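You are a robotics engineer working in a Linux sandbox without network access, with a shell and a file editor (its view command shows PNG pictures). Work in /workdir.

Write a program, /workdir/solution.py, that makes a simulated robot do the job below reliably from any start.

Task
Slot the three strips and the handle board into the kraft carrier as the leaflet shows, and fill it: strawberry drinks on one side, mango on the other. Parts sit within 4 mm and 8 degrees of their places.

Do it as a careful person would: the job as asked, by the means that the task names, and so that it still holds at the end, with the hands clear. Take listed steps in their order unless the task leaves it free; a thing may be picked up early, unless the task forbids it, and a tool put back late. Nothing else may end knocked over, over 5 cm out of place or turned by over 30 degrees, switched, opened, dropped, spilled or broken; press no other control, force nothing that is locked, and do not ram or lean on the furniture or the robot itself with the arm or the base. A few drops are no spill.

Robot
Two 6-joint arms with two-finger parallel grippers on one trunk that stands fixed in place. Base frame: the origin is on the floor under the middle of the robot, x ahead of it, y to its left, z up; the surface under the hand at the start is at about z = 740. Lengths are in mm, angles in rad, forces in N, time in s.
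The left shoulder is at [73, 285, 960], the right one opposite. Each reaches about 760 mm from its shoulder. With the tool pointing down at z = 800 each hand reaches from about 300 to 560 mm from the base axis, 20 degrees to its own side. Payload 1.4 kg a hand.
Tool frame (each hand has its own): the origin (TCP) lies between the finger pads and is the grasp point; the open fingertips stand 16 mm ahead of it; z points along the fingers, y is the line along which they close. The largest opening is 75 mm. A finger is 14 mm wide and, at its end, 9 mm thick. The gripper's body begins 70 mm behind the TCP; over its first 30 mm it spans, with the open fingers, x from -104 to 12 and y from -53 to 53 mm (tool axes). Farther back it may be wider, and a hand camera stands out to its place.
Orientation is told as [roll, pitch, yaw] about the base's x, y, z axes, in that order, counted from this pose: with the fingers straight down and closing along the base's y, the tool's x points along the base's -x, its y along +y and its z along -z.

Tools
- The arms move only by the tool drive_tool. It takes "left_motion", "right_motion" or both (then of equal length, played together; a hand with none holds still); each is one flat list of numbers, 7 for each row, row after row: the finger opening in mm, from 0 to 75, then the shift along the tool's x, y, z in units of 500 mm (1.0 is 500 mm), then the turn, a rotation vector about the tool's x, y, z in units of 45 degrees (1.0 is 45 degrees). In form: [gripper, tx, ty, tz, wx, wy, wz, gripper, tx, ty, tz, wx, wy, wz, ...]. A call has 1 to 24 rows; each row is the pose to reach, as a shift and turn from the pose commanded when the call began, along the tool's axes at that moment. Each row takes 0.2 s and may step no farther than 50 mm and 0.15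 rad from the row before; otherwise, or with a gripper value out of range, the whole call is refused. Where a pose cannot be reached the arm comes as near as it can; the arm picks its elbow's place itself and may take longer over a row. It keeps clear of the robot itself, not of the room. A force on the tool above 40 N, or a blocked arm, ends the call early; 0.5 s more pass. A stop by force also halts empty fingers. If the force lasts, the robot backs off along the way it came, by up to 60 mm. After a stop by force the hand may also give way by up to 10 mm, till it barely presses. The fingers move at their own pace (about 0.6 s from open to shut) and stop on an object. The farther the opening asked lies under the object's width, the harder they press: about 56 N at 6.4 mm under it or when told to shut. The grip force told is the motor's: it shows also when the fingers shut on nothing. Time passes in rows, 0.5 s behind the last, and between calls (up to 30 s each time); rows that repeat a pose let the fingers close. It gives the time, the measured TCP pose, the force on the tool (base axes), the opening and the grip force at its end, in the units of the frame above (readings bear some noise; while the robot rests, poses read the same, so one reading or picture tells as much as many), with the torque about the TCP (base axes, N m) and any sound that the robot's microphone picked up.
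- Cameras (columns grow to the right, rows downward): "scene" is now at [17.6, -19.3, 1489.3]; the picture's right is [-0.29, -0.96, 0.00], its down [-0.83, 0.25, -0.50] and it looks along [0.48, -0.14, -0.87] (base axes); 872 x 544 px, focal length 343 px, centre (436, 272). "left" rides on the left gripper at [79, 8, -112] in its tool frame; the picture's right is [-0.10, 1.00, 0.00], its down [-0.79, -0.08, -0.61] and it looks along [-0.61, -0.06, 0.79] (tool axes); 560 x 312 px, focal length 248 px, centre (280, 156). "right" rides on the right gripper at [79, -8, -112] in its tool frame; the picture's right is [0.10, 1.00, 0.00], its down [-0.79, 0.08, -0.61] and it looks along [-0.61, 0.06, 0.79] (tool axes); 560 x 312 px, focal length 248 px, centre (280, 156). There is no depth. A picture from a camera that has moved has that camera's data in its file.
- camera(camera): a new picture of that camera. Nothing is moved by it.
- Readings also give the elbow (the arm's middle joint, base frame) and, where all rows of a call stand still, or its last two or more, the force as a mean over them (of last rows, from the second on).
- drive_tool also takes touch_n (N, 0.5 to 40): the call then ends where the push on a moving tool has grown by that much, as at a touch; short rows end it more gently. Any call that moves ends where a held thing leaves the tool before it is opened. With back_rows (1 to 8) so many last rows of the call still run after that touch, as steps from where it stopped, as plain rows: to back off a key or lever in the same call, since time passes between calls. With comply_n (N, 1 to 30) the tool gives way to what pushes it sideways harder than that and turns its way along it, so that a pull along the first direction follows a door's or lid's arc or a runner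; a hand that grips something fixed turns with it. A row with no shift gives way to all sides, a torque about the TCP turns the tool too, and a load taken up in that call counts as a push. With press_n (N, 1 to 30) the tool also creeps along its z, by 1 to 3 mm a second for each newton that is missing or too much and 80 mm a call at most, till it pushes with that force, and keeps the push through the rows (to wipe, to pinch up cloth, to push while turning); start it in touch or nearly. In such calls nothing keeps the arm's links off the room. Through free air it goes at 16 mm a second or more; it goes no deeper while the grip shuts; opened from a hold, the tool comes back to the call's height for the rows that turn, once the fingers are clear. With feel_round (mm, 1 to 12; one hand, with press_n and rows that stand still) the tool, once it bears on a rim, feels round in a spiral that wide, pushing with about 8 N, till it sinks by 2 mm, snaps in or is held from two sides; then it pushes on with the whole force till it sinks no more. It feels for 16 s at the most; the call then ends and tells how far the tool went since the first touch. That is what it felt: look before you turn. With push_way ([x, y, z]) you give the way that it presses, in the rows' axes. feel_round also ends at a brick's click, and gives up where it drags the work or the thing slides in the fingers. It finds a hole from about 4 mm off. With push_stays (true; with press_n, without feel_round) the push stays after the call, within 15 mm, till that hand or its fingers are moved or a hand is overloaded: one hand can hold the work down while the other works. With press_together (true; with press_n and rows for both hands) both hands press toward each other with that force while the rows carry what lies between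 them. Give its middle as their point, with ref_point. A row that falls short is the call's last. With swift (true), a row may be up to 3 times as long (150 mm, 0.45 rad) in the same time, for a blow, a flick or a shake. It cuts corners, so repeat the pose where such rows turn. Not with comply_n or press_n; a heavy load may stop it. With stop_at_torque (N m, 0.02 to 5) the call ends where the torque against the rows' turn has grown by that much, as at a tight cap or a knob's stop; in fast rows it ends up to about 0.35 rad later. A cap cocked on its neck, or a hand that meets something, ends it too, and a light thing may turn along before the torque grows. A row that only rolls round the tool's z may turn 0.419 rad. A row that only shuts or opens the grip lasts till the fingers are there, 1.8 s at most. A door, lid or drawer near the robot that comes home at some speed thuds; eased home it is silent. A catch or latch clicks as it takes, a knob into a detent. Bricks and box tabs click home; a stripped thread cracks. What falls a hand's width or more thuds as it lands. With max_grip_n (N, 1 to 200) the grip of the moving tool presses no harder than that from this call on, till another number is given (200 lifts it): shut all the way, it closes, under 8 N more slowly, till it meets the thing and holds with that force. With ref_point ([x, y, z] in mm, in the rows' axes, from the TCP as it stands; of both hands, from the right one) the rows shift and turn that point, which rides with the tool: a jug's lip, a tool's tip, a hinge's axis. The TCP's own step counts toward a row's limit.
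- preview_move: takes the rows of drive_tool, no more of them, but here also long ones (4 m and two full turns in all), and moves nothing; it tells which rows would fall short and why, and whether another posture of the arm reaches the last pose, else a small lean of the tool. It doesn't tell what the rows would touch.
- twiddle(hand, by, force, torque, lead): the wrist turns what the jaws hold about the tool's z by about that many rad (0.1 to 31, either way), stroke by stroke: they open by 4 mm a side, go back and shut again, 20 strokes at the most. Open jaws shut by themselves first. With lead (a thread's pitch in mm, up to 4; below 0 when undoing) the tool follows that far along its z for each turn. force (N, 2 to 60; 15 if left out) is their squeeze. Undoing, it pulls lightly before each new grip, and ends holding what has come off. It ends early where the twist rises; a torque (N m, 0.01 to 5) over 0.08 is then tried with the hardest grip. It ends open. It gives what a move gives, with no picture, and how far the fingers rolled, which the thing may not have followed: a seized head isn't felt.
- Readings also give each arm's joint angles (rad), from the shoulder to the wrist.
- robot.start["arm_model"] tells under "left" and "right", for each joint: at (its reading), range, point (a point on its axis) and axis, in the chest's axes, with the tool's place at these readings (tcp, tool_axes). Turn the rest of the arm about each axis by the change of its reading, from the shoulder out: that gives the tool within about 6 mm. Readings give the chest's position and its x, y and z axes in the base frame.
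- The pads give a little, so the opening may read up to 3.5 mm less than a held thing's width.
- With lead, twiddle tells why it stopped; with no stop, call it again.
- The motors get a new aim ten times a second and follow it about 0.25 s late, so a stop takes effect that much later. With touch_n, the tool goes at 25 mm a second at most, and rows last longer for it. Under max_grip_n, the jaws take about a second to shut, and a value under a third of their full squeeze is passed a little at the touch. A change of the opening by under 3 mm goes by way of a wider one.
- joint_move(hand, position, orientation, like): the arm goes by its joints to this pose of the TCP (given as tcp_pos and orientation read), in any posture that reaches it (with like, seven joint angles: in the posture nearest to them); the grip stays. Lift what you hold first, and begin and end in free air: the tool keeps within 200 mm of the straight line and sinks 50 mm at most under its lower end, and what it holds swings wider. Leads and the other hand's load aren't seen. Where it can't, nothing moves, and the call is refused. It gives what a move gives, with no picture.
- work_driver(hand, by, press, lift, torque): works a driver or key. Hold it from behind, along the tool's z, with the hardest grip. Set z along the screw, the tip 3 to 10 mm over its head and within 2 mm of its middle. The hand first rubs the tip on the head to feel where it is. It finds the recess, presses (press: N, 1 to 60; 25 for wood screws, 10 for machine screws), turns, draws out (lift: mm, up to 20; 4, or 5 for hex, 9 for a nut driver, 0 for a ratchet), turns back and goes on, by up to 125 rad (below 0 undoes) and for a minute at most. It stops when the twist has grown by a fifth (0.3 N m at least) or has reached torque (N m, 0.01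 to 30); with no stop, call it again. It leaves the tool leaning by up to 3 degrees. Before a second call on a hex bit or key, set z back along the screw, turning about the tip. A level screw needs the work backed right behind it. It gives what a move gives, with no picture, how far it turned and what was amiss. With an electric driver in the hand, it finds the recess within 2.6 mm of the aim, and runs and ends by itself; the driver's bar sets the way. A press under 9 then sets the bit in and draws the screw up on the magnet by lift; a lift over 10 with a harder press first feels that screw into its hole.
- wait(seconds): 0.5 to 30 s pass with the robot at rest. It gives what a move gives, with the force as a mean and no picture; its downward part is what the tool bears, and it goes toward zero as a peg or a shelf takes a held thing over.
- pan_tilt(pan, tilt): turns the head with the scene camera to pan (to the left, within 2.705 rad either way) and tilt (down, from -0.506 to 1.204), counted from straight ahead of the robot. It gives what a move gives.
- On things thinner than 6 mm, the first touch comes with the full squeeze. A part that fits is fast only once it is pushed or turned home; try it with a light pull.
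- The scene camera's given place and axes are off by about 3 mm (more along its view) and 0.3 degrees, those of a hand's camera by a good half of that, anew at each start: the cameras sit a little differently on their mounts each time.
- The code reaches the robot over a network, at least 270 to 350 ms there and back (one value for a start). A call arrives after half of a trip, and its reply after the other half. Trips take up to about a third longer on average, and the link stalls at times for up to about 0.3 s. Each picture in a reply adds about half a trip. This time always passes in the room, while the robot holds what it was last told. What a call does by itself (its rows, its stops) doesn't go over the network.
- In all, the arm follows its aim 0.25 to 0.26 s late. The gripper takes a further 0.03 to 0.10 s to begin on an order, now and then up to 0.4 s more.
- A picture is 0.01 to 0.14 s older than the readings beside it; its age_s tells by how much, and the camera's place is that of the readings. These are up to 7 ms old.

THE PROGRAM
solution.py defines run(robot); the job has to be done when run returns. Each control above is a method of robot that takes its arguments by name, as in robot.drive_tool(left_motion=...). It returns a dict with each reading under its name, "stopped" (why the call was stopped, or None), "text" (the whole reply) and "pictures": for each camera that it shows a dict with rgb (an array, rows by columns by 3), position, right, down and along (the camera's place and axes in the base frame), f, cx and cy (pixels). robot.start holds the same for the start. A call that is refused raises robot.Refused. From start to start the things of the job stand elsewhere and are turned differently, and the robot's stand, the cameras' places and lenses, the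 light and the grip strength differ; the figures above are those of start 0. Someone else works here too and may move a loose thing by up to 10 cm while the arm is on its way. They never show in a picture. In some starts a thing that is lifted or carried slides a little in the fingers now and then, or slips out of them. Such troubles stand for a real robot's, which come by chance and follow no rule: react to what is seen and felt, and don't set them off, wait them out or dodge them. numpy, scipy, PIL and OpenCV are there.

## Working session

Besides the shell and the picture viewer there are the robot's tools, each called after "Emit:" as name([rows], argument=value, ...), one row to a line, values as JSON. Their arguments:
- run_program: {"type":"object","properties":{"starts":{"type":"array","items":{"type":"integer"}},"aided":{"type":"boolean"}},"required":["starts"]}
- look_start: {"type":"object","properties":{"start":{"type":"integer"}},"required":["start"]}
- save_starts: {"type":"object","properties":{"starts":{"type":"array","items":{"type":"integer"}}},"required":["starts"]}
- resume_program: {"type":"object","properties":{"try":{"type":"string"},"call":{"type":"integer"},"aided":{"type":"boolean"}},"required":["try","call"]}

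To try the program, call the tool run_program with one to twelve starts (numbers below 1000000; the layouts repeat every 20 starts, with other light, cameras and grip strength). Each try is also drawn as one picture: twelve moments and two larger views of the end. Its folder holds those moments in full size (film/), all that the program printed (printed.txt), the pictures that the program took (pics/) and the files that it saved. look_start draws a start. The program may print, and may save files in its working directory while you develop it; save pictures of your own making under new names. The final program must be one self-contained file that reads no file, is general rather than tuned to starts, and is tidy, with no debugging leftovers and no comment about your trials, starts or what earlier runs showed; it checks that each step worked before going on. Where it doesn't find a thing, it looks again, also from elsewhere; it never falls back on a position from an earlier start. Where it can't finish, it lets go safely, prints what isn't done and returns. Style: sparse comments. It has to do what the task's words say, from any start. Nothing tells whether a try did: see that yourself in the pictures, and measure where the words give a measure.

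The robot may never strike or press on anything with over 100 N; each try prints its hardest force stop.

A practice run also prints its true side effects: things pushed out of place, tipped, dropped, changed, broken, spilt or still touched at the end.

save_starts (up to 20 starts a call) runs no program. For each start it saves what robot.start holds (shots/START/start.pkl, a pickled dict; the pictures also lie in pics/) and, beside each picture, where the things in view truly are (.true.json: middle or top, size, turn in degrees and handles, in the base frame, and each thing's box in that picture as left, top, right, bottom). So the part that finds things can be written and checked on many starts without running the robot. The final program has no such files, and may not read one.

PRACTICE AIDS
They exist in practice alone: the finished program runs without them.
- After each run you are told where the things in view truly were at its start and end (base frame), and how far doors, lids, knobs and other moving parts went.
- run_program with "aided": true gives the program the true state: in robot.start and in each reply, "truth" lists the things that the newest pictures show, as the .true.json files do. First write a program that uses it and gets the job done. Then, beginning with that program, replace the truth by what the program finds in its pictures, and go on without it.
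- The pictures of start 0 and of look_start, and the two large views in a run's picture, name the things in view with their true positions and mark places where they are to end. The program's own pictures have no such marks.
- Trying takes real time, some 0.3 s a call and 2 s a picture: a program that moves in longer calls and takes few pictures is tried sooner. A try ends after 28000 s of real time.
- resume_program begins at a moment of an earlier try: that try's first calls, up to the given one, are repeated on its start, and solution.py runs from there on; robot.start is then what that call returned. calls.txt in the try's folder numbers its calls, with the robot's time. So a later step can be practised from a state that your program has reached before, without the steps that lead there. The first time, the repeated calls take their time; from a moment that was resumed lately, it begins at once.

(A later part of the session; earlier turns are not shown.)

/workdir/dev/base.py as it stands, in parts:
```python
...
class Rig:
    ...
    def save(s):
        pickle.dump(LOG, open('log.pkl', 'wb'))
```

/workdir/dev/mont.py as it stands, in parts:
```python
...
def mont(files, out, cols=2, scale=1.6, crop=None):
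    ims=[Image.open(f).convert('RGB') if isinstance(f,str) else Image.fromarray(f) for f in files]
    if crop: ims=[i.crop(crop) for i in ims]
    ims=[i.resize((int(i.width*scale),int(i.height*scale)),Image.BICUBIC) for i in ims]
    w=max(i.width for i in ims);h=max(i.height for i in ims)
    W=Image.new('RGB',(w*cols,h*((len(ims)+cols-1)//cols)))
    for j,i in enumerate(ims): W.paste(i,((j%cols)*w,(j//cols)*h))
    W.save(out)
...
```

View /workdir/tmp/a.png

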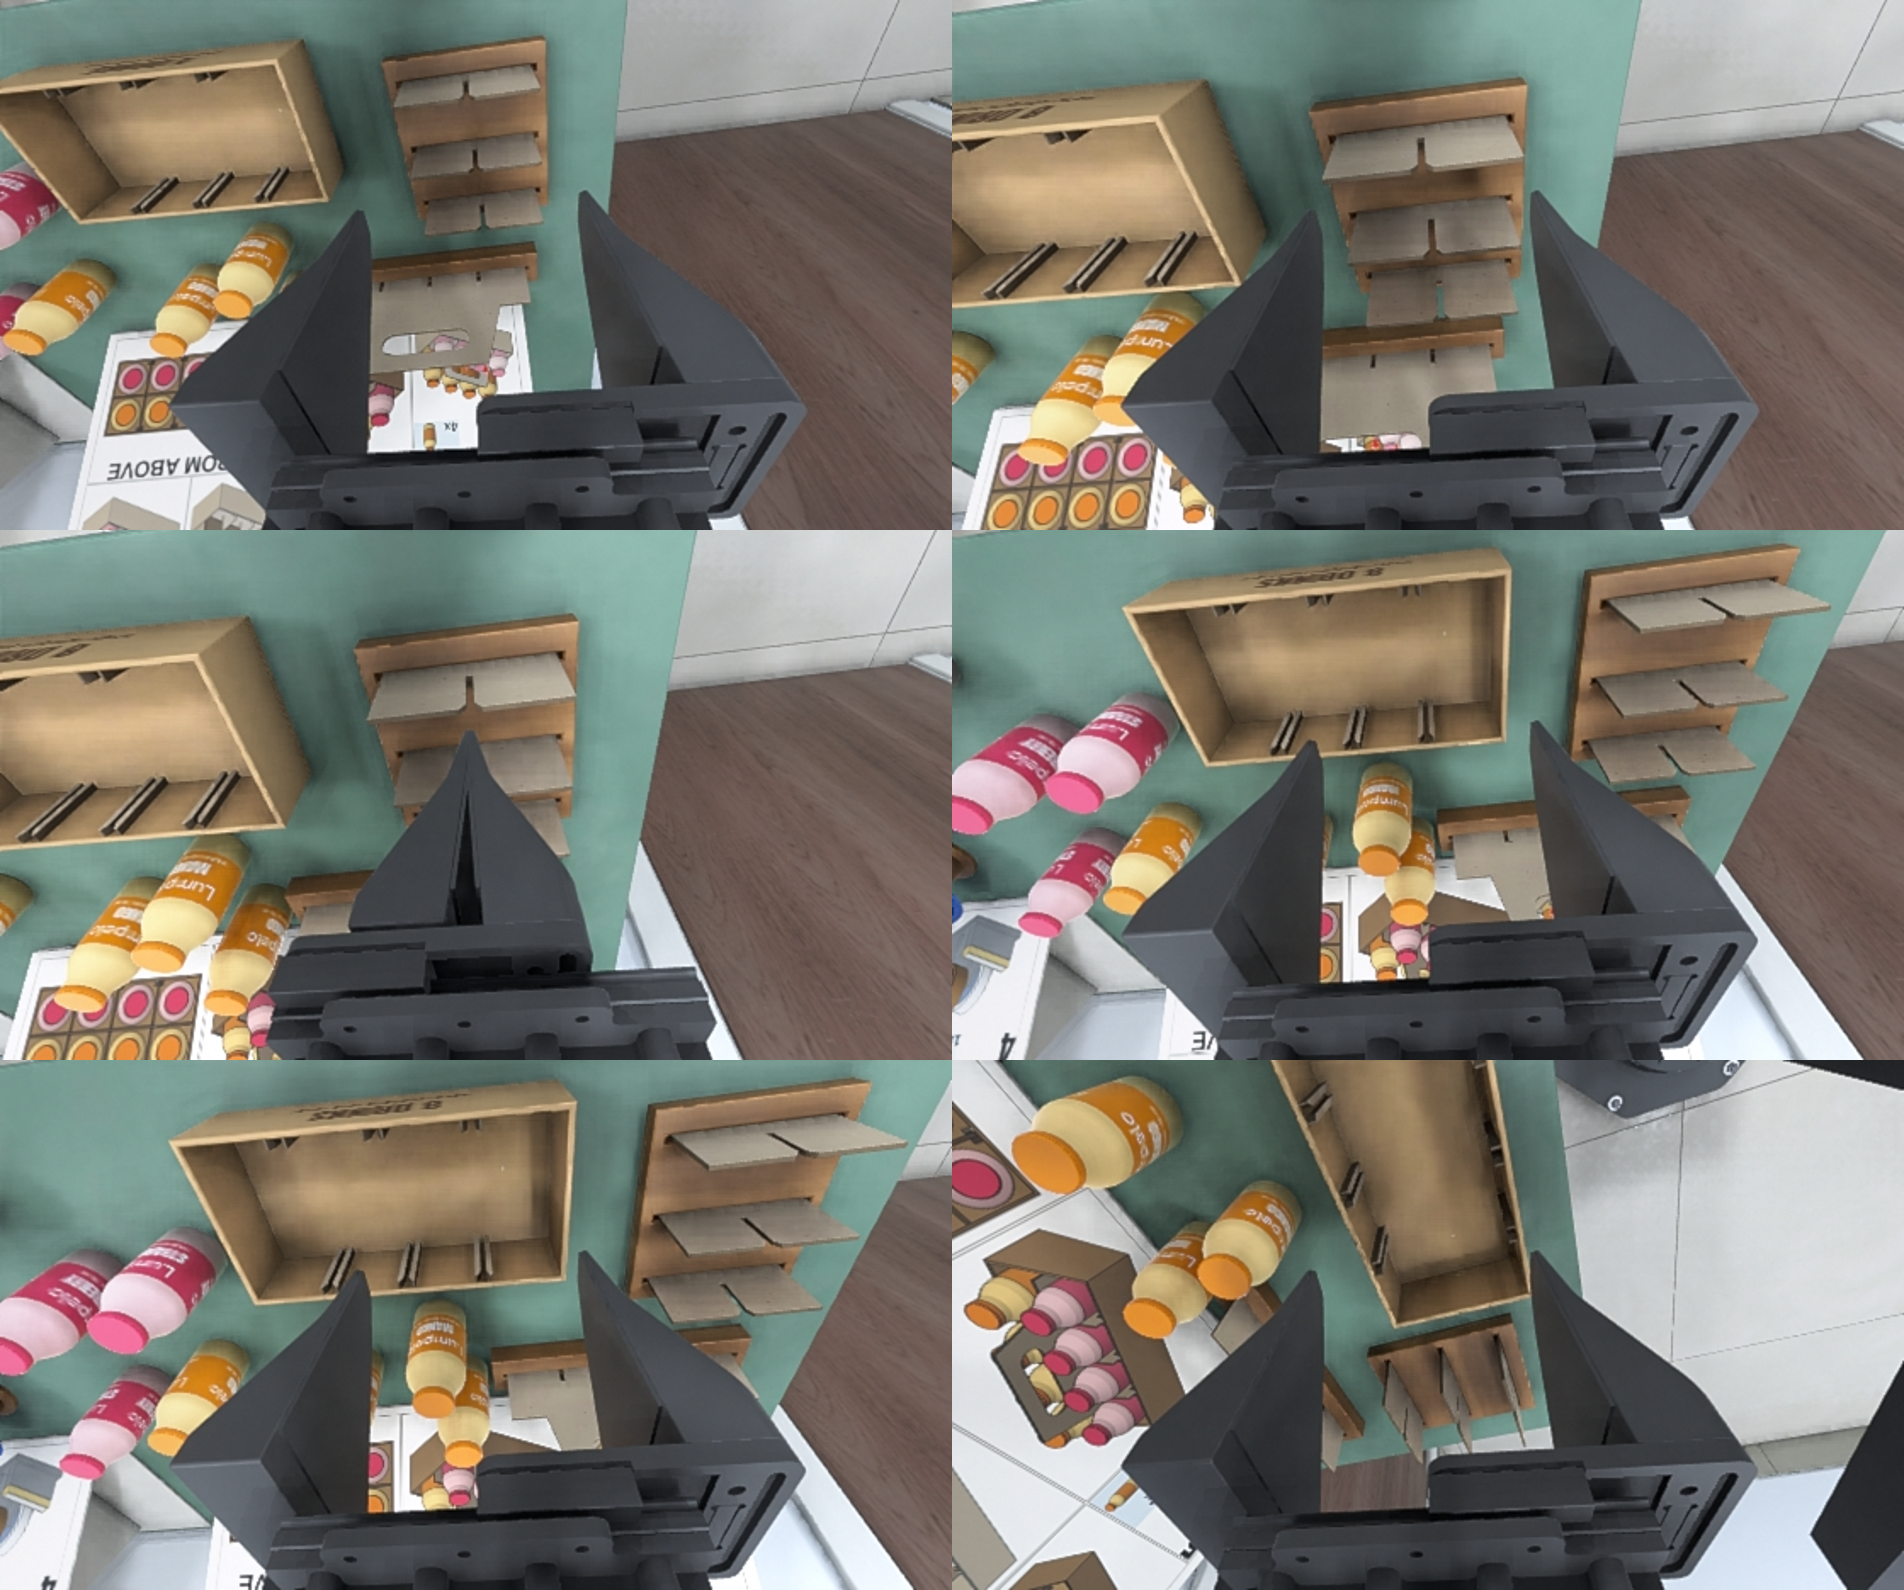

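```bash
cd /workdir; cat > dev/kin.py <<'EOF'
import numpy as np
from scipy.spatial.transform import Rotation as Rot
R0 = np.diag([-1.0, 1.0, -1.0])
def rm(v): return Rot.from_rotvec(v).as_matrix()
def rv(R): return Rot.from_matrix(R).as_rotvec()
def rpy(r, p, y): return Rot.from_euler('xyz', [r, p, y]).as_matrix() @ R0
class Kin:
    def __init__(s, start, h):
        m = start['arm_model'][h]
        use = [i for i, a in enumerate(m['axis']) if np.linalg.norm(a) > .5]
        C = np.array(start['chest axes']).T; c = np.array(start['chest position'])
        s.use = use
        s.at = np.array(m['at'])[use]; s.range = np.array(m['range'])[use]
        s.pt = np.array(m['point'])[use] @ C.T + c
        s.ax = np.array(m['axis'])[use] @ C.T
        s.ax /= np.linalg.norm(s.ax, axis=1)[:, None]
        s.p = C @ np.array(m['tcp']) + c
        s.R = C @ np.array(m['tool_axes']).T
    def fk(s, q, jac=False):
        R = np.eye(3); t = np.zeros(3); A = []; P = []
        for a, p, d in zip(s.ax, s.pt, q - s.at):
            A.append(R @ a); P.append(R @ p + t)
            K = np.array([[0,-a[2],a[1]],[a[2],0,-a[0]],[-a[1],a[0],0]])
            Q = np.eye(3) + np.sin(d) * K + (1 - np.cos(d)) * K @ K
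            t = t + R @ (p - Q @ p); R = R @ Q
        p = R @ s.p + t
        if not jac: return p, R @ s.R
        A = np.array(A); P = np.array(P)
        return p, R @ s.R, np.vstack([np.cross(A, p - P).T, A.T]), P
    def ik(s, p, R, q=None):
        q = np.array([0, .6, 1.3, 1.2, 1.57, 0]) if q is None else q.copy()
        for i in range(60):
            p1, R1, J, _ = s.fk(q, True)
            e = np.r_[p - p1, 200 * rv(R @ R1.T)]
            if np.linalg.norm(e) < .05: break
            J[3:] *= 200
            d = np.linalg.solve(J.T @ J + 100 * np.eye(6), J.T @ e)
            d *= min(1, .4 / np.abs(d).max())
            q = np.clip(q + d, s.range[:, 0], s.range[:, 1])
        return q, np.linalg.norm(e)
EOF
python3 -c "
import sys; sys.path.insert(0,'dev')
from kin import *
import pickle
L=pickle.load(open('runs/003_start19/log.pkl','rb'))
k=Kin(L[0][2],'left')
for n,a,o in L:
    if 'left_joint angles' in o:
        q=np.array(o['left_joint angles'])[k.use]
        p,R=k.fk(q); print(q,p-o['left_tcp_pos'],np.degrees(rv(R@rpy(*o['left_orientation']).T)).round(2))
print(k.fk(np.array([0,0,0,0,np.pi/2,0]),True))
"
python3 -c "
from PIL import Image
P='runs/003_start19/pics/'
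a=Image.open(P+'005_left.png').crop((0,40,200,200)).resize((1000,800),Image.BICUBIC)
b=Image.open(P+'014_left.png').crop((130,10,330,170)).resize((1000,800),Image.BICUBIC)
c=Image.open(P+'005_left.png').crop((180,40,380,200)).resize((1000,800),Image.BICUBIC)
d=Image.open(P+'021_left.png').crop((170,0,370,160)).resize((1000,800),Image.BICUBIC)
W=Image.new('RGB',(2000,1600))
for j,i in enumerate([a,b,c,d]): W.paste(i,(j%2*1000,j//2*800))
W.save('tmp/a.png')"
```

```text
[-0.426  0.099  1.787  1.258  1.585 -0.421] [0.43289554 0.17879382 0.49547118] [-0.   -0.06 -0.  ]
[0.386 0.66  1.141 1.33  1.573 0.382] [0.47445958 0.0595911  0.21432511] [ 0.   -0.1   0.06]
[0.387 0.717 1.384 1.035 1.569 0.393] [0.05177645 0.54351875 0.47600137] [-0.05  0.03 -0.  ]
[0.389 0.738 1.386 1.023 1.571 0.393] [-0.16266232  0.61702973  0.16237838] [0.01 0.11 0.05]
[0.401 0.637 1.417 1.098 1.569 0.396] [-0.20934941  0.68824717  0.29837035] [-0.1   0.07 -0.  ]
[0.649 1.141 0.445 1.543 1.567 0.642] [-0.31533371  0.17777383  0.32441821] [ 0.02  0.07 -0.  ]
[0.656 1.18  0.407 1.543 1.567 0.656] [0.32433866 0.35144819 0.07543581] [-0.01  0.01  0.11]
[0.658 1.187 0.398 1.546 1.567 0.658] [-0.03024351  0.42937204 -0.01111139] [ 0.03  0.05 -0.  ]
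[0.665 1.183 0.417 1.527 1.566 0.62 ] [-0.10926857 -0.4097416   0.8537709 ] [-0.08 -0.   -0.  ]
[0.665 1.183 0.417 1.527 1.566 0.62 ] [ 0.09073143 -0.4097416   1.0537709 ] [-0.09 -0.12 -0.  ]
[0.684 0.97  0.756 1.429 1.571 2.047] [0.03847392 0.24472762 0.1750368 ] [ 0.07 -0.03 -0.01]
(array([  63.908312  ,  300.09571128, 1709.50283071]), array([[ 9.99958628e-01, -1.92997274e-04, -5.86287941e-05],
       [ 2.05102970e-04,  9.99982610e-01,  6.80724726e-06],
       [-2.73498737e-06,  4.16309419e-05,  1.00001475e+00]]), array([[-4.28871970e-03,  7.49202829e+02,  4.85205922e+02,
         2.40237461e+02, -1.13866738e-02, -8.55482013e-03],
       [-4.00831200e+00,  5.13071182e-02,  3.32280080e-02,
         1.64520092e-02,  1.66285682e+02, -4.39578803e+01],
       [-0.00000000e+00,  1.59535923e+01,  1.60071389e+01,
        -4.39536891e+01, -2.54676305e-02,  2.98726196e-04],
       [ 0.00000000e+00, -6.84822802e-05, -6.84822802e-05,
        -6.84822802e-05, -9.99999997e-01,  5.86279293e-05],
       [ 0.00000000e+00,  9.99999998e-01,  9.99999998e-01,
         9.99999998e-01, -6.84822801e-05, -6.80714686e-06],
       [-1.00000000e+00,  0.00000000e+00,  4.61096569e-20,
        -4.98540756e-18, -3.72573287e-05, -9.99999998e-01]]), array([[  59.9       ,  300.1       ,  919.4       ],
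       [  79.86190733,  300.05250566,  960.3       ],
       [  79.91545347,  300.0586695 , 1224.29690736],
       [  19.95462256,  300.09929451, 1469.26536881],
       [ -19.6242028 ,  300.06452315, 1543.21403597],
       [  19.95811375,  300.10337414, 1578.4705064 ]]))
```

View /workdir/tmp/a.png

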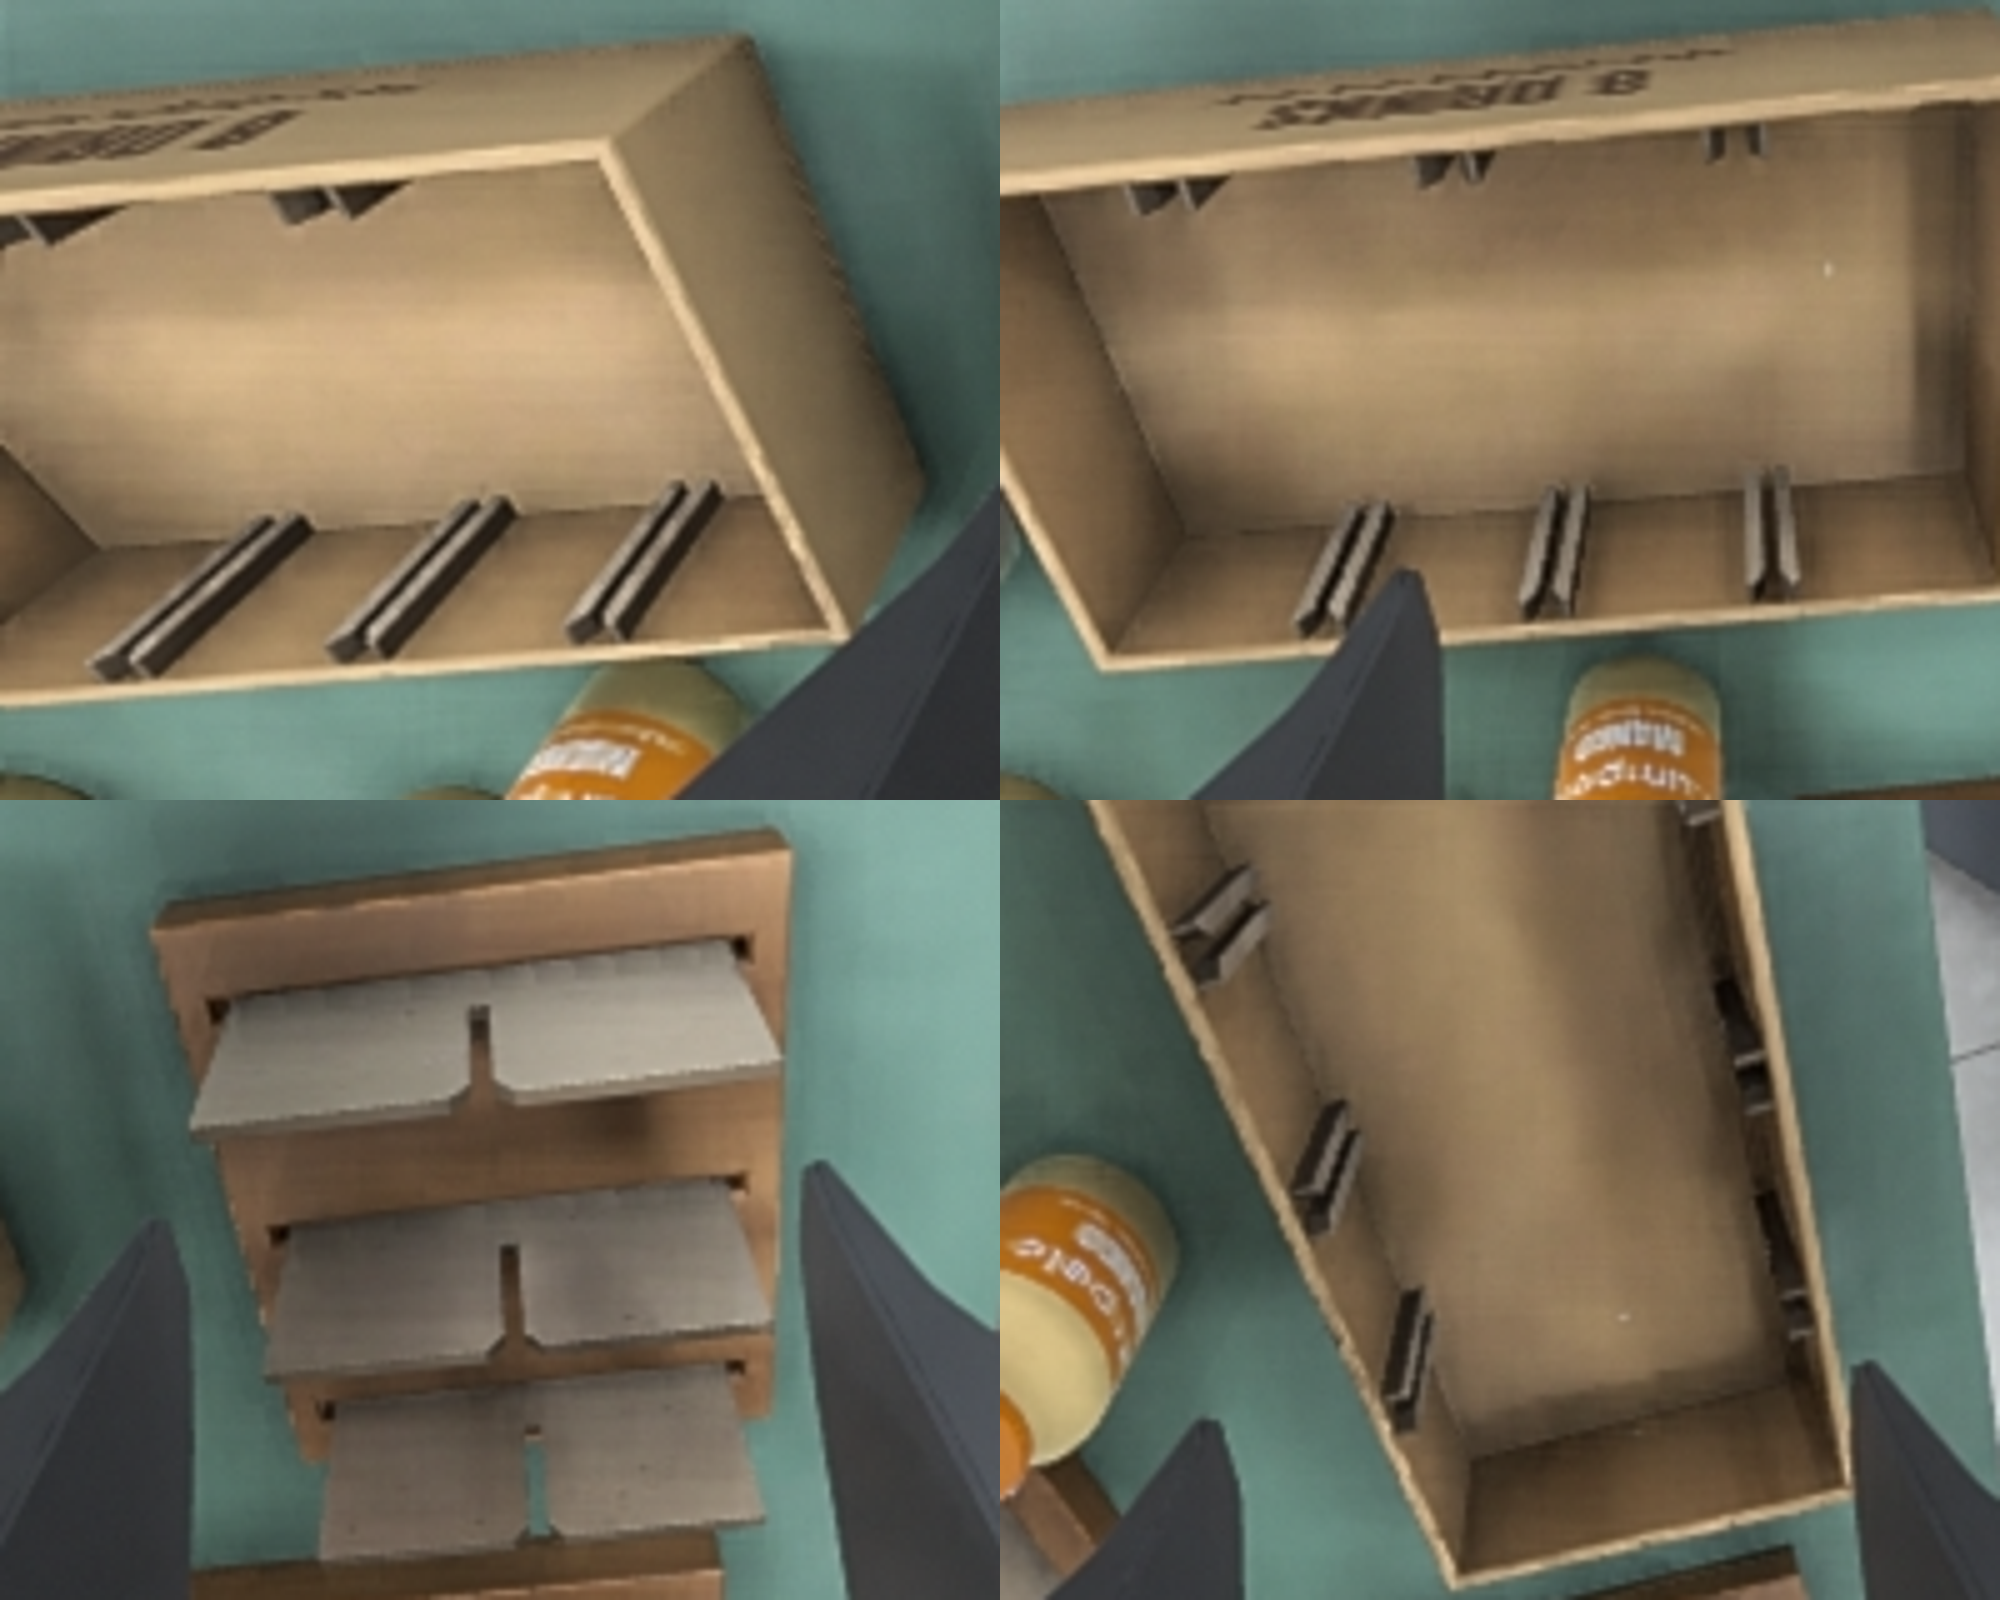

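```bash
cd /workdir/dev; cat > base.py <<'EOF'
import pickle, time
import numpy as np
import cv2
EOF
cat kin.py >> base.py; cat >> base.py <<'EOF'
LOG = []
class Rig:
    def __init__(s, robot):
        s.r = robot
        s.last = robot.start
        s.grip = {h: min(75, robot.start[h + '_gripper_width']) for h in ('left', 'right')}
        s.kin = {h: Kin(robot.start, h) for h in ('left', 'right')}
        s.cmd = {h: s.pose(h) for h in ('left', 'right')}
        LOG.append(('start', {}, robot.start, dict(s.cmd)))
    def call(s, name, **k):
        o = getattr(s.r, name)(**k)
        LOG.append((name, k, o, dict(s.cmd)))
        if 'left_tcp_pos' in o:
            s.last = o
        return o
    def pose(s, h):
        return np.array(s.last[h + '_tcp_pos'], float), rpy(*s.last[h + '_orientation'])
    def jm(s, h, p, ori):
        s.cmd[h] = (np.array(p, float), rpy(*ori))
        return s.call('joint_move', hand=h, position=[float(x) for x in p], orientation=[float(x) for x in ori])
    def go(s, h, p, R, grip=None, step=30, hold=0, n=None, **k):
        p0, Rc = s.cmd[h]
        if grip is not None: s.grip[h] = grip
        t = Rc.T @ (np.array(p, float) - p0); w = rv(Rc.T @ R)
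        n = n or int(max(1, np.ceil(np.linalg.norm(t) / step), np.ceil(np.linalg.norm(w) / 0.13)))
        rows = []
        for i in list(range(1, n + 1)) + [n] * hold:
            rows += [float(s.grip[h])] + list(t * i / n / 500) + list(w * i / n / (np.pi / 4))
        s.cmd[h] = (np.array(p, float), R)
        return s.call('drive_tool', **{h + '_motion': [float(x) for x in rows]}, **k)
    def save(s):
        pickle.dump(LOG, open('log.pkl', 'wb'))
EOF
cat > e2.py <<'EOF'
def run(robot):
    g = Rig(robot)
    h = 'left'
    g.jm('right', [250, -450, 960], [0, 0, 0])
    o = g.jm(h, [300, 60, 900], [0, 0, 0]); print(o['text'])
    k = g.kin[h]
    q0, e = k.ik(*g.cmd[h])
    rng = np.random.default_rng(0)
    # slow ramps, all joints together
    amp = np.array([.025, .025, .025, .04, .04, .04])
    for a in list(np.linspace(0, 1, 11)) + list(np.linspace(1, -1, 21)) + list(np.linspace(-1, 0, 11)):
        g.go(h, *k.fk(q0 + a * amp * [1, 1, -1, 1, 1, 1]))
    for i in range(3):
        g.call('wait', seconds=2)
    for i in range(60):
        g.go(h, *k.fk(q0 + rng.normal(size=6) * amp * .6), n=int(rng.choice([1, 3])))
        if i % 4 == 0:
            g.call('wait', seconds=1)
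        if i % 2 == 0:
            g.call('camera', camera='left')
    g.save()
EOF
cat base.py e2.py > ../solution.py
```

```text
(no output)
```

Emit:
run_program(starts=[1], aided=true)

```text
start 1: the program ran to its end; ended at 187 s after 153 calls; force stops 0; side effects: none; picture: runs/004_start1/film.png
truly, at the start (base frame, mm): kraft drinks carrier middle [290.0, 20.0, 765.0], turned -91.0 degrees; cross strip middle [270.0, 185.0, 771.0], turned -90.0 degrees; cross strip middle [315.0, 185.0, 771.0], turned -90.0 degrees; cross strip middle [360.0, 185.0, 771.0], turned -90.0 degrees; handle board middle [437.0, 130.0, 798.0], turned -90.0 degrees; strawberry drink middle [392.0, -19.0, 782.0], turned 147.0 degrees; strawberry drink middle [410.0, -266.0, 782.0], turned 19.0 degrees; strawberry drink middle [249.0, -268.0, 782.0], turned -4.0 degrees; strawberry drink middle [426.0, -92.0, 782.0], turned -103.0 degrees; mango drink middle [257.0, -146.0, 782.0], turned -68.0 degrees; mango drink middle [332.0, -158.0, 782.0], turned -66.0 degrees; mango drink middle [335.0, -273.0, 782.0], turned -16.0 degrees; mango drink middle [406.0, -153.0, 782.0], turned 4.0 degrees; narrow hub middle [415.0, -400.0, 793.0], turned -90.0 degrees; double-sided tape roll middle [295.0, -375.0, 752.0], turned -90.0 degrees; leaflet middle [578.0, -7.0, 873.0], turned -90.0 degrees
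truly, at the end (base frame, mm): kraft drinks carrier middle [290.0, 20.0, 765.0], turned -91.0 degrees; cross strip middle [270.0, 185.0, 771.0], turned -90.0 degrees; cross strip middle [315.0, 185.0, 771.0], turned -90.0 degrees; cross strip middle [360.0, 185.0, 771.0], turned -90.0 degrees; handle board middle [437.0, 130.0, 798.0], turned -90.0 degrees; strawberry drink middle [392.0, -19.0, 782.0], turned 147.0 degrees; strawberry drink middle [410.0, -266.0, 782.0], turned 19.0 degrees; strawberry drink middle [249.0, -268.0, 782.0], turned -4.0 degrees; strawberry drink middle [426.0, -92.0, 782.0], turned -103.0 degrees; mango drink middle [257.0, -146.0, 782.0], turned -68.0 degrees; mango drink middle [332.0, -158.0, 782.0], turned -66.0 degrees; mango drink middle [335.0, -273.0, 782.0], turned -16.0 degrees; mango drink middle [406.0, -153.0, 782.0], turned 4.0 degrees; double-sided tape roll middle [295.0, -375.0, 752.0], turned -90.0 degrees; tape dispenser middle [324.0, -540.0, 785.0], turned -90.0 degrees; narrow hub middle [415.0, -400.0, 793.0], turned -90.0 degrees
time: 3.0
left_tcp_pos: [299.1, 57.1, 901.7]
left_orientation: [-0.007, 0.0, 0.0]
left_wrist_force: [-1.2, 0.6, -0.3]
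left_moment: [-0.02, 0.02, -0.01]
left_gripper_width: 75.0
left_gripper_force: 0.1
left_joint angles: [0.707, 0.415, 0.0, 1.634, 1.087, 1.566, 0.707]
left_elbow: [158.4, 219.4, 1203.3]
right_tcp_pos: [251.7, -452.1, 959.5]
right_orientation: [-0.005, 0.001, -0.002]
right_wrist_force: [1.1, -0.7, -0.7]
right_moment: [-0.01, 0.03, -0.01]
right_gripper_width: 74.8
right_gripper_force: 0.1
right_joint angles: [-0.571, 0.035, 0.0, 1.873, 1.234, 1.576, -0.569]
right_elbow: [84.5, -317.0, 1223.1]
chest position: [-0.3, -0.0, 960.1]
chest axes: [[1.0, 0.0, 0.0], [0.0, 1.0, 0.0], [0.0, 0.0, 1.0]]
head pan, tilt: [-0.122, 1.126]
```

```bash
cd /workdir; python3 -c "import matplotlib" ; cat > dev/plot.py <<'EOF'
import numpy as np, cv2
COL=[(200,60,20),(20,20,220),(20,150,20),(160,0,160),(0,140,200),(90,90,90)]
def panel(series, w=600, h=400, title='', lines=True):
    im=np.full((h,w,3),255,np.uint8)
    X=np.concatenate([np.asarray(s[0],float) for s in series]);Y=np.concatenate([np.asarray(s[1],float) for s in series])
    x0,x1,y0,y1=X.min(),X.max()+1e-9,Y.min(),Y.max()+1e-9
    f=lambda x,y:(int(60+(x-x0)/(x1-x0)*(w-75)),int(h-25-(y-y0)/(y1-y0)*(h-50)))
    for t in np.linspace(0,1,5):
        x=x0+t*(x1-x0);y=y0+t*(y1-y0)
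        cv2.line(im,f(x,y0),f(x,y1),(225,)*3);cv2.line(im,f(x0,y),f(x1,y),(225,)*3)
        cv2.putText(im,'%.3g'%x,(f(x,y0)[0]-20,h-8),0,.4,(0,0,0));cv2.putText(im,'%.3g'%y,(2,f(x0,y)[1]),0,.4,(0,0,0))
    if y0<0<y1: cv2.line(im,f(x0,0),f(x1,0),(120,)*3)
    for s,c in zip(series,COL*9):
        P=[f(x,y) for x,y in zip(s[0],s[1])]
        for p in P: cv2.circle(im,p,2,c,-1)
        if lines:
            for a,b in zip(P,P[1:]): cv2.line(im,a,b,c,1,cv2.LINE_AA)
    cv2.putText(im,title,(70,16),0,.5,(0,0,0))
    return im
def grid(ps,cols,out):
    while len(ps)%cols: ps.append(ps[0]*0+255)
    cv2.imwrite(out,np.vstack([np.hstack(ps[i:i+cols]) for i in range(0,len(ps),cols)]))
EOF
cat > dev/a2.py <<'EOF'
import sys; sys.path.insert(0,'dev')
from kin import *; from plot import *
import pickle
L=pickle.load(open('runs/004_start1/log.pkl','rb'))
k=Kin(L[0][2],'left')
C=[];Q=[];N=[];TAU=[]
for n,a,o,c in L[2:]:
    if 'left_joint angles' in o:
        qc,_=k.ik(*c['left']); q,_=k.ik(np.array(o['left_tcp_pos']),rpy(*o['left_orientation']),qc)
        C.append(qc);Q.append(q);N.append(n)
        J=k.fk(q,True)[2]; TAU.append(J[:3].T@np.array(o['left_wrist_force'])/1000+J[3:].T@np.array(o['left_moment']))
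C=np.array(C);Q=np.array(Q);TAU=np.array(TAU)
ps=[panel([((C-C[0])[:47,j]*1000,(Q-C)[:47,j]*1000)],title=f'j{j} err vs cmd') for j in range(6)]
ps+=[panel([((C[47:]-Q[46:-1])[:,j]*1000,(Q-C)[47:,j]*1000)],title=f'j{j} err vs (cmd-prevq)',lines=False) for j in range(6)]
grid(ps,3,'tmp/a.png')
for i in range(40,70): print(N[i][:5],((Q-C)[i]*1000).round(1),TAU[i].round(2))
EOF
python3 dev/a2.py
```

```text
drive [ -5.1  -1.5   6.4  -9.4 -11.8 -10.4] [-0.02 -0.02 -0.08 -0.06 -0.02  0.  ]
drive [-5.5 -4.4  9.2 -5.6 -9.2 -5.5] [-0.12 -0.01 -0.09 -0.1   0.03 -0.02]
drive [ -6.   -5.5   8.3  -0.4  -6.1 -11.5] [-0.16  0.1   0.75  0.61  0.06 -0.09]
drive [ -8.2  -8.6   8.6  -5.9 -10.4 -15.2] [-0.11 -0.12  0.27  0.33  0.07 -0.1 ]
wait [ -7.9  -7.9   7.2  -5.2 -10.4 -15. ] [ 0.21  0.04  0.5   0.44 -0.11 -0.03]
wait [ -6.6  -8.4   7.6  -5.1 -10.5 -13.6] [-0.25  0.24  0.67  0.43  0.12 -0.11]
wait [ -6.2  -8.    6.9  -4.9 -10.5 -13.2] [ 0.01  0.38  0.42  0.09  0.04 -0.03]
drive [-2.5 -6.9 -1.  -3.9 -0.  -4.3] [ 0.02  0.13  0.47  0.36  0.02 -0.03]
wait [-1.8 -5.7 -2.6 -2.1  1.5 -3.6] [-0.12  0.27  0.34  0.13  0.04 -0.03]
drive [-5.2  1.4 12.9  3.6 -9.6  5.7] [-0.13  0.21  0.42  0.24  0.09 -0.  ]
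drive [ 5.8  8.7  3.   2.1 -0.4 -3.5] [ 0.15  0.09 -0.11 -0.17 -0.07  0.03]
drive [ 2.7 -7.7  1.5  1.1 -5.7  0.6] [ 0.17  0.5   1.13  0.72 -0.06 -0.09]
drive [ 4.3 17.7 -1.3  2.7  9.6  3.2] [ 0.15  0.02 -0.33 -0.35 -0.08  0.08]
wait [ 4.1 17.9 -2.   3.1  9.6  3. ] [-0.08  0.03 -0.37 -0.38  0.05  0.05]
drive [-3.6  1.8 -6.8  6.3 -3.7 -2.3] [-0.12 -0.26 -0.22 -0.04  0.07 -0.04]
drive [ -4.2  12.8  -0.8 -12.   -6.2   4.7] [-0.1  -0.29 -0.73 -0.5  -0.03  0.05]
drive [ -1.7 -14.3  -0.4  -7.4   1.2   8.4] [-0.28 -0.49 -0.27  0.16  0.07  0.02]
drive [ 7.1 10.6  3.   4.3 -0.5 -5.7] [ 0.39 -0.15 -0.51 -0.36 -0.2   0.08]
wait [ 7.  10.4  3.2  2.8  0.8 -4.7] [ 0.18  0.07  0.02 -0.02 -0.1  -0.02]
drive [ 4.6 16.3  2.7 -8.6  9.   2.6] [ 0.21  0.07 -0.34 -0.38 -0.1   0.1 ]
drive [  0.3 -12.2 -10.9   6.7  11.4   5.4] [-0.14 -0.12 -0.1   0.01  0.04  0.01]
drive [-5.4 13.4 -3.3  3.7 -8.3 -7.6] [-0.13 -0.37 -0.65 -0.35  0.01  0.04]
drive [ 3.9 -5.8 -0.4  3.8 -5.8  7.6] [-0.05  0.    0.24  0.23  0.05 -0.05]
wait [ 3.7 -5.5 -0.8  3.9 -5.8  7.5] [ 0.1   0.31  0.41  0.16 -0.01 -0.05]
drive [ -1.3  10.9  -2.9  -0.9 -11.9  -5.6] [ 0.18 -0.17 -0.52 -0.36 -0.14  0.05]
drive [-1.5 15.9  5.2 -1.1  2.2 -5.5] [ 0.08  0.06 -0.07 -0.12 -0.06 -0.01]
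drive [ 6.  10.1 -5.2 -3.6 10.1  6.6] [-0.14  0.03 -0.04 -0.11  0.05  0.05]
drive [-2.5  8.5  3.1  7.1 11.7 -7.3] [-0.05  0.34  0.2  -0.07  0.07 -0.03]
wait [-3.   7.9  3.6  5.9 10.2 -6.8] [-0.14  0.19  0.12 -0.03  0.12 -0.01]
drive [ 4.5 -9.6 -4.9  0.7 -2.1 -2. ] [ 0.04 -0.25 -0.09  0.12 -0.08  0.01]Traceback (most recent call last):
  File "<string>", line 1, in <module>
    import matplotlib
ModuleNotFoundError: No module named 'matplotlib'
```

View /workdir/tmp/a.png

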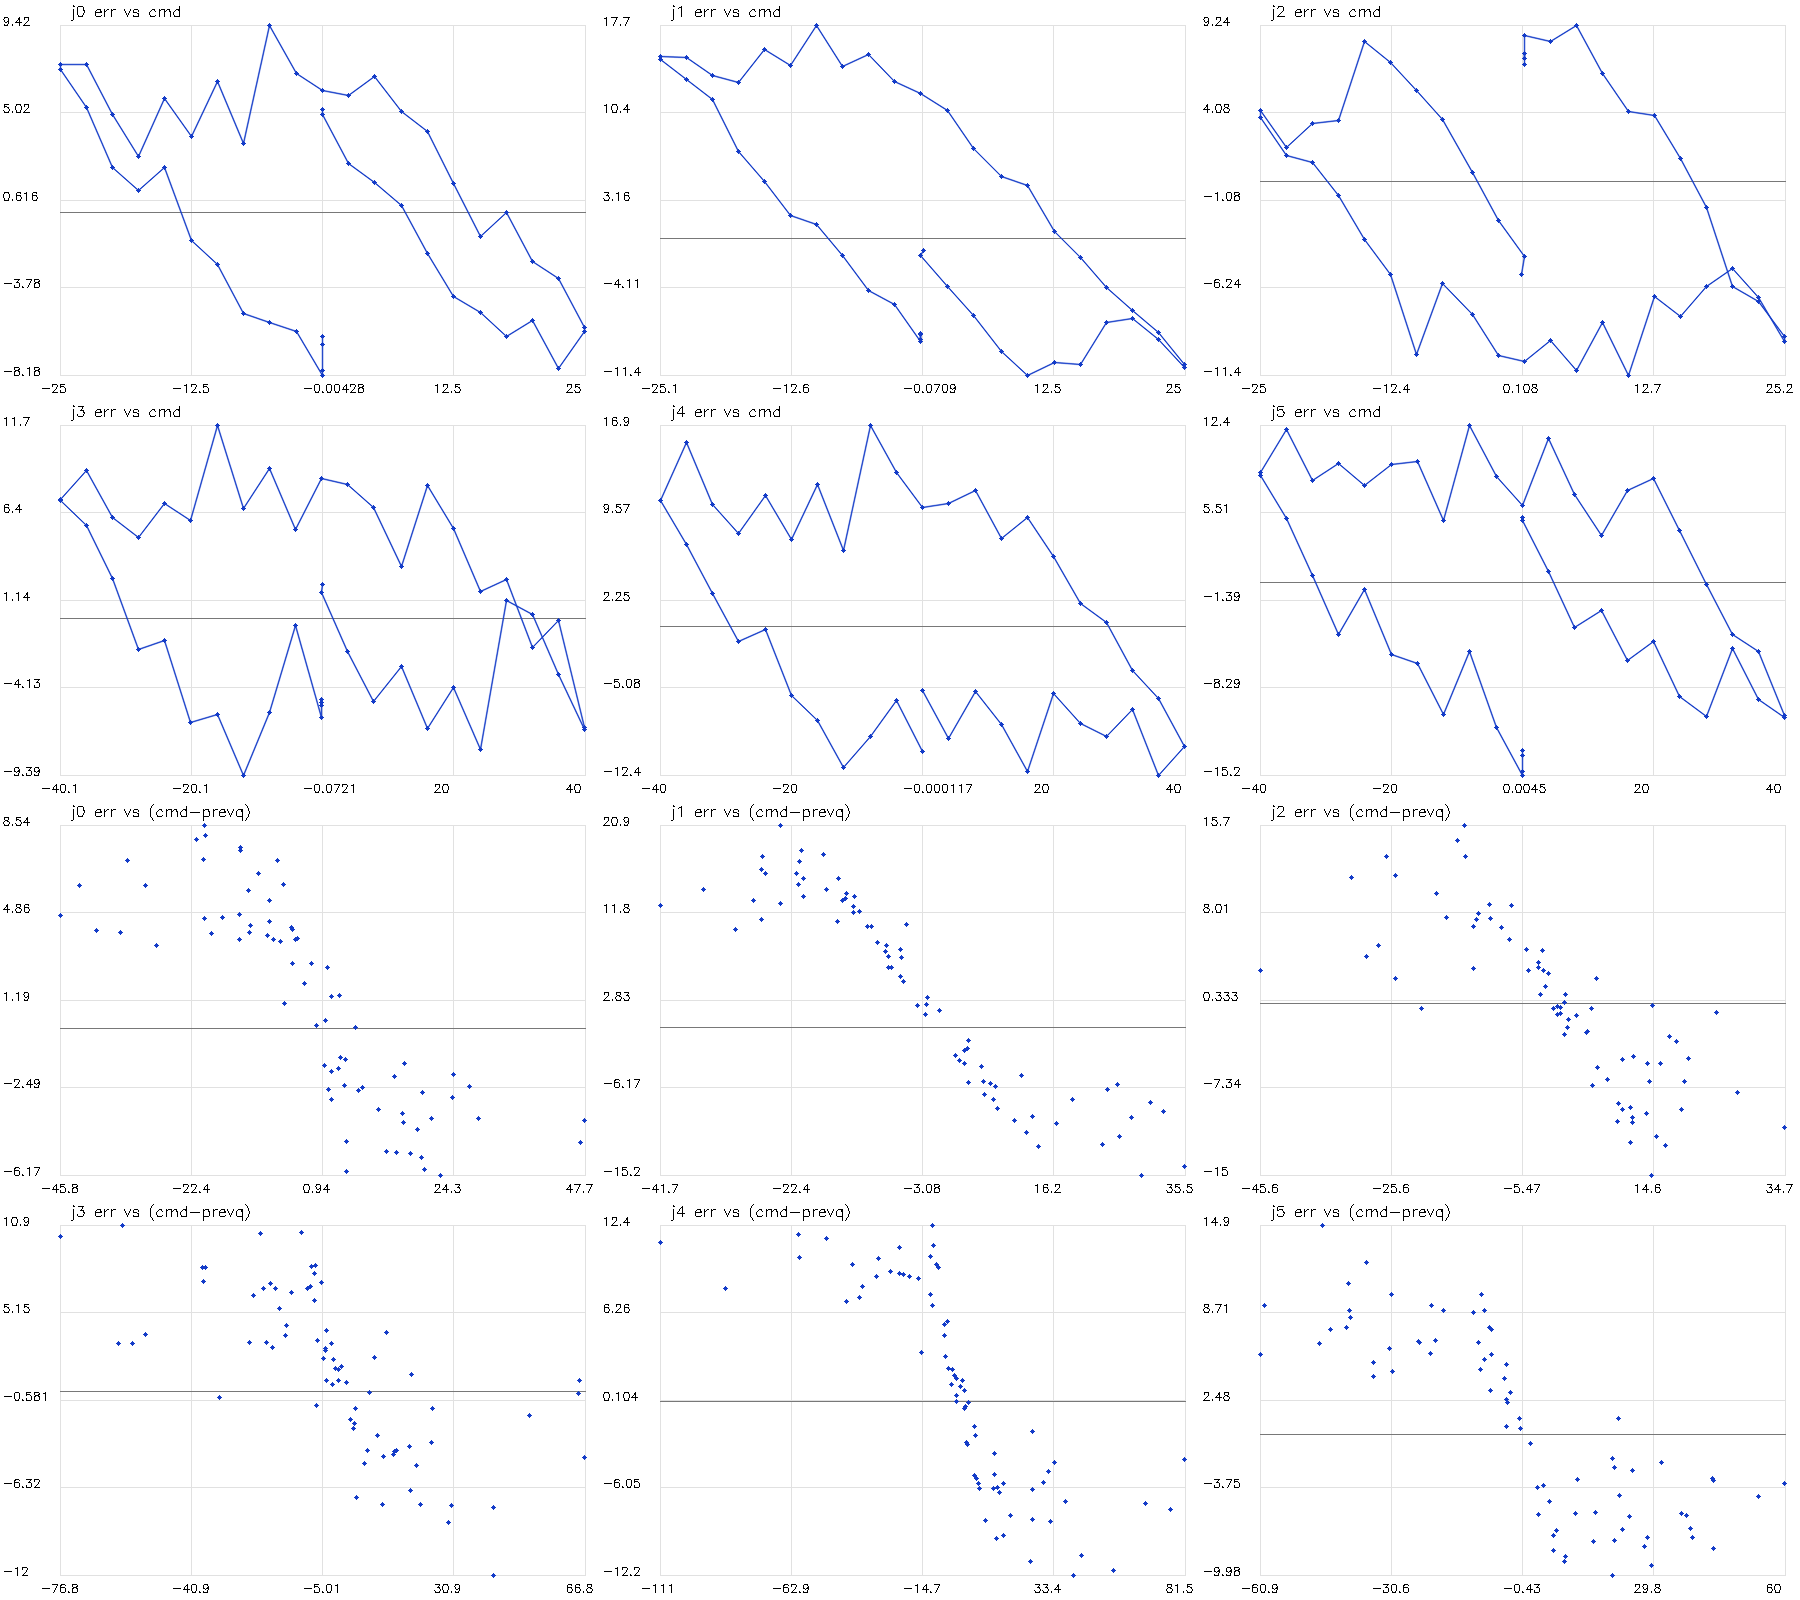

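```bash
cd /workdir; cat > dev/view.py <<'EOF'
import sys; sys.path.insert(0,'dev')
from kin import *
import pickle, cv2
def pics(run):
    L=pickle.load(open(run+'/log.pkl','rb')); out=[]; last=None
    for e in L:
        o=e[2]
        if 'left_tcp_pos' in o: last=o
        for c,p in o['pictures'].items(): out.append((c,p,last,o.get('truth')))
    return out,L
def proj(p,X):
    R=np.array([p['right'],p['down'],p['along']]); Y=(X-p['position'])@R.T
    return Y[:,:2]/Y[:,2:]*p['f']+[p['cx']-.5,p['cy']-.5]
def box(t):
    c=np.array(t['centre']);s=np.array(t['size'])/2;R=rm([0,0,np.radians(t['yaw'])])
    V=np.array([[x,y,z] for x in(-1,1) for y in(-1,1) for z in(-1,1)])
    E=[(i,j) for i in range(8) for j in range(i) if np.abs(V[i]-V[j]).sum()==2]
    return (V*s)@R.T+c,E
def draw(p,T,sc=2):
    im=cv2.resize(p['rgb'],None,fx=sc,fy=sc,interpolation=cv2.INTER_CUBIC)
    for t in T:
        if 'drink' in t['name'] and 'carrier' not in t['name']: continue
        X,E=box(t);U=(proj(p,X)+.5)*sc-.5
        for i,j in E: cv2.line(im,tuple(np.int32(U[i]*16)),tuple(np.int32(U[j]*16)),(255,0,255),1,cv2.LINE_AA,4)
    return im
if __name__=='__main__':
    from mont import mont
    P,L=pics('runs/004_start1');Q,L=pics('runs/003_start19')
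    mont([draw(p,T) for c,p,o,T in (P[3],P[1],Q[3],Q[4],Q[7],Q[-2])],'tmp/a.png',2,.85)
EOF
python3 dev/view.py
```

```text
(no output)
```

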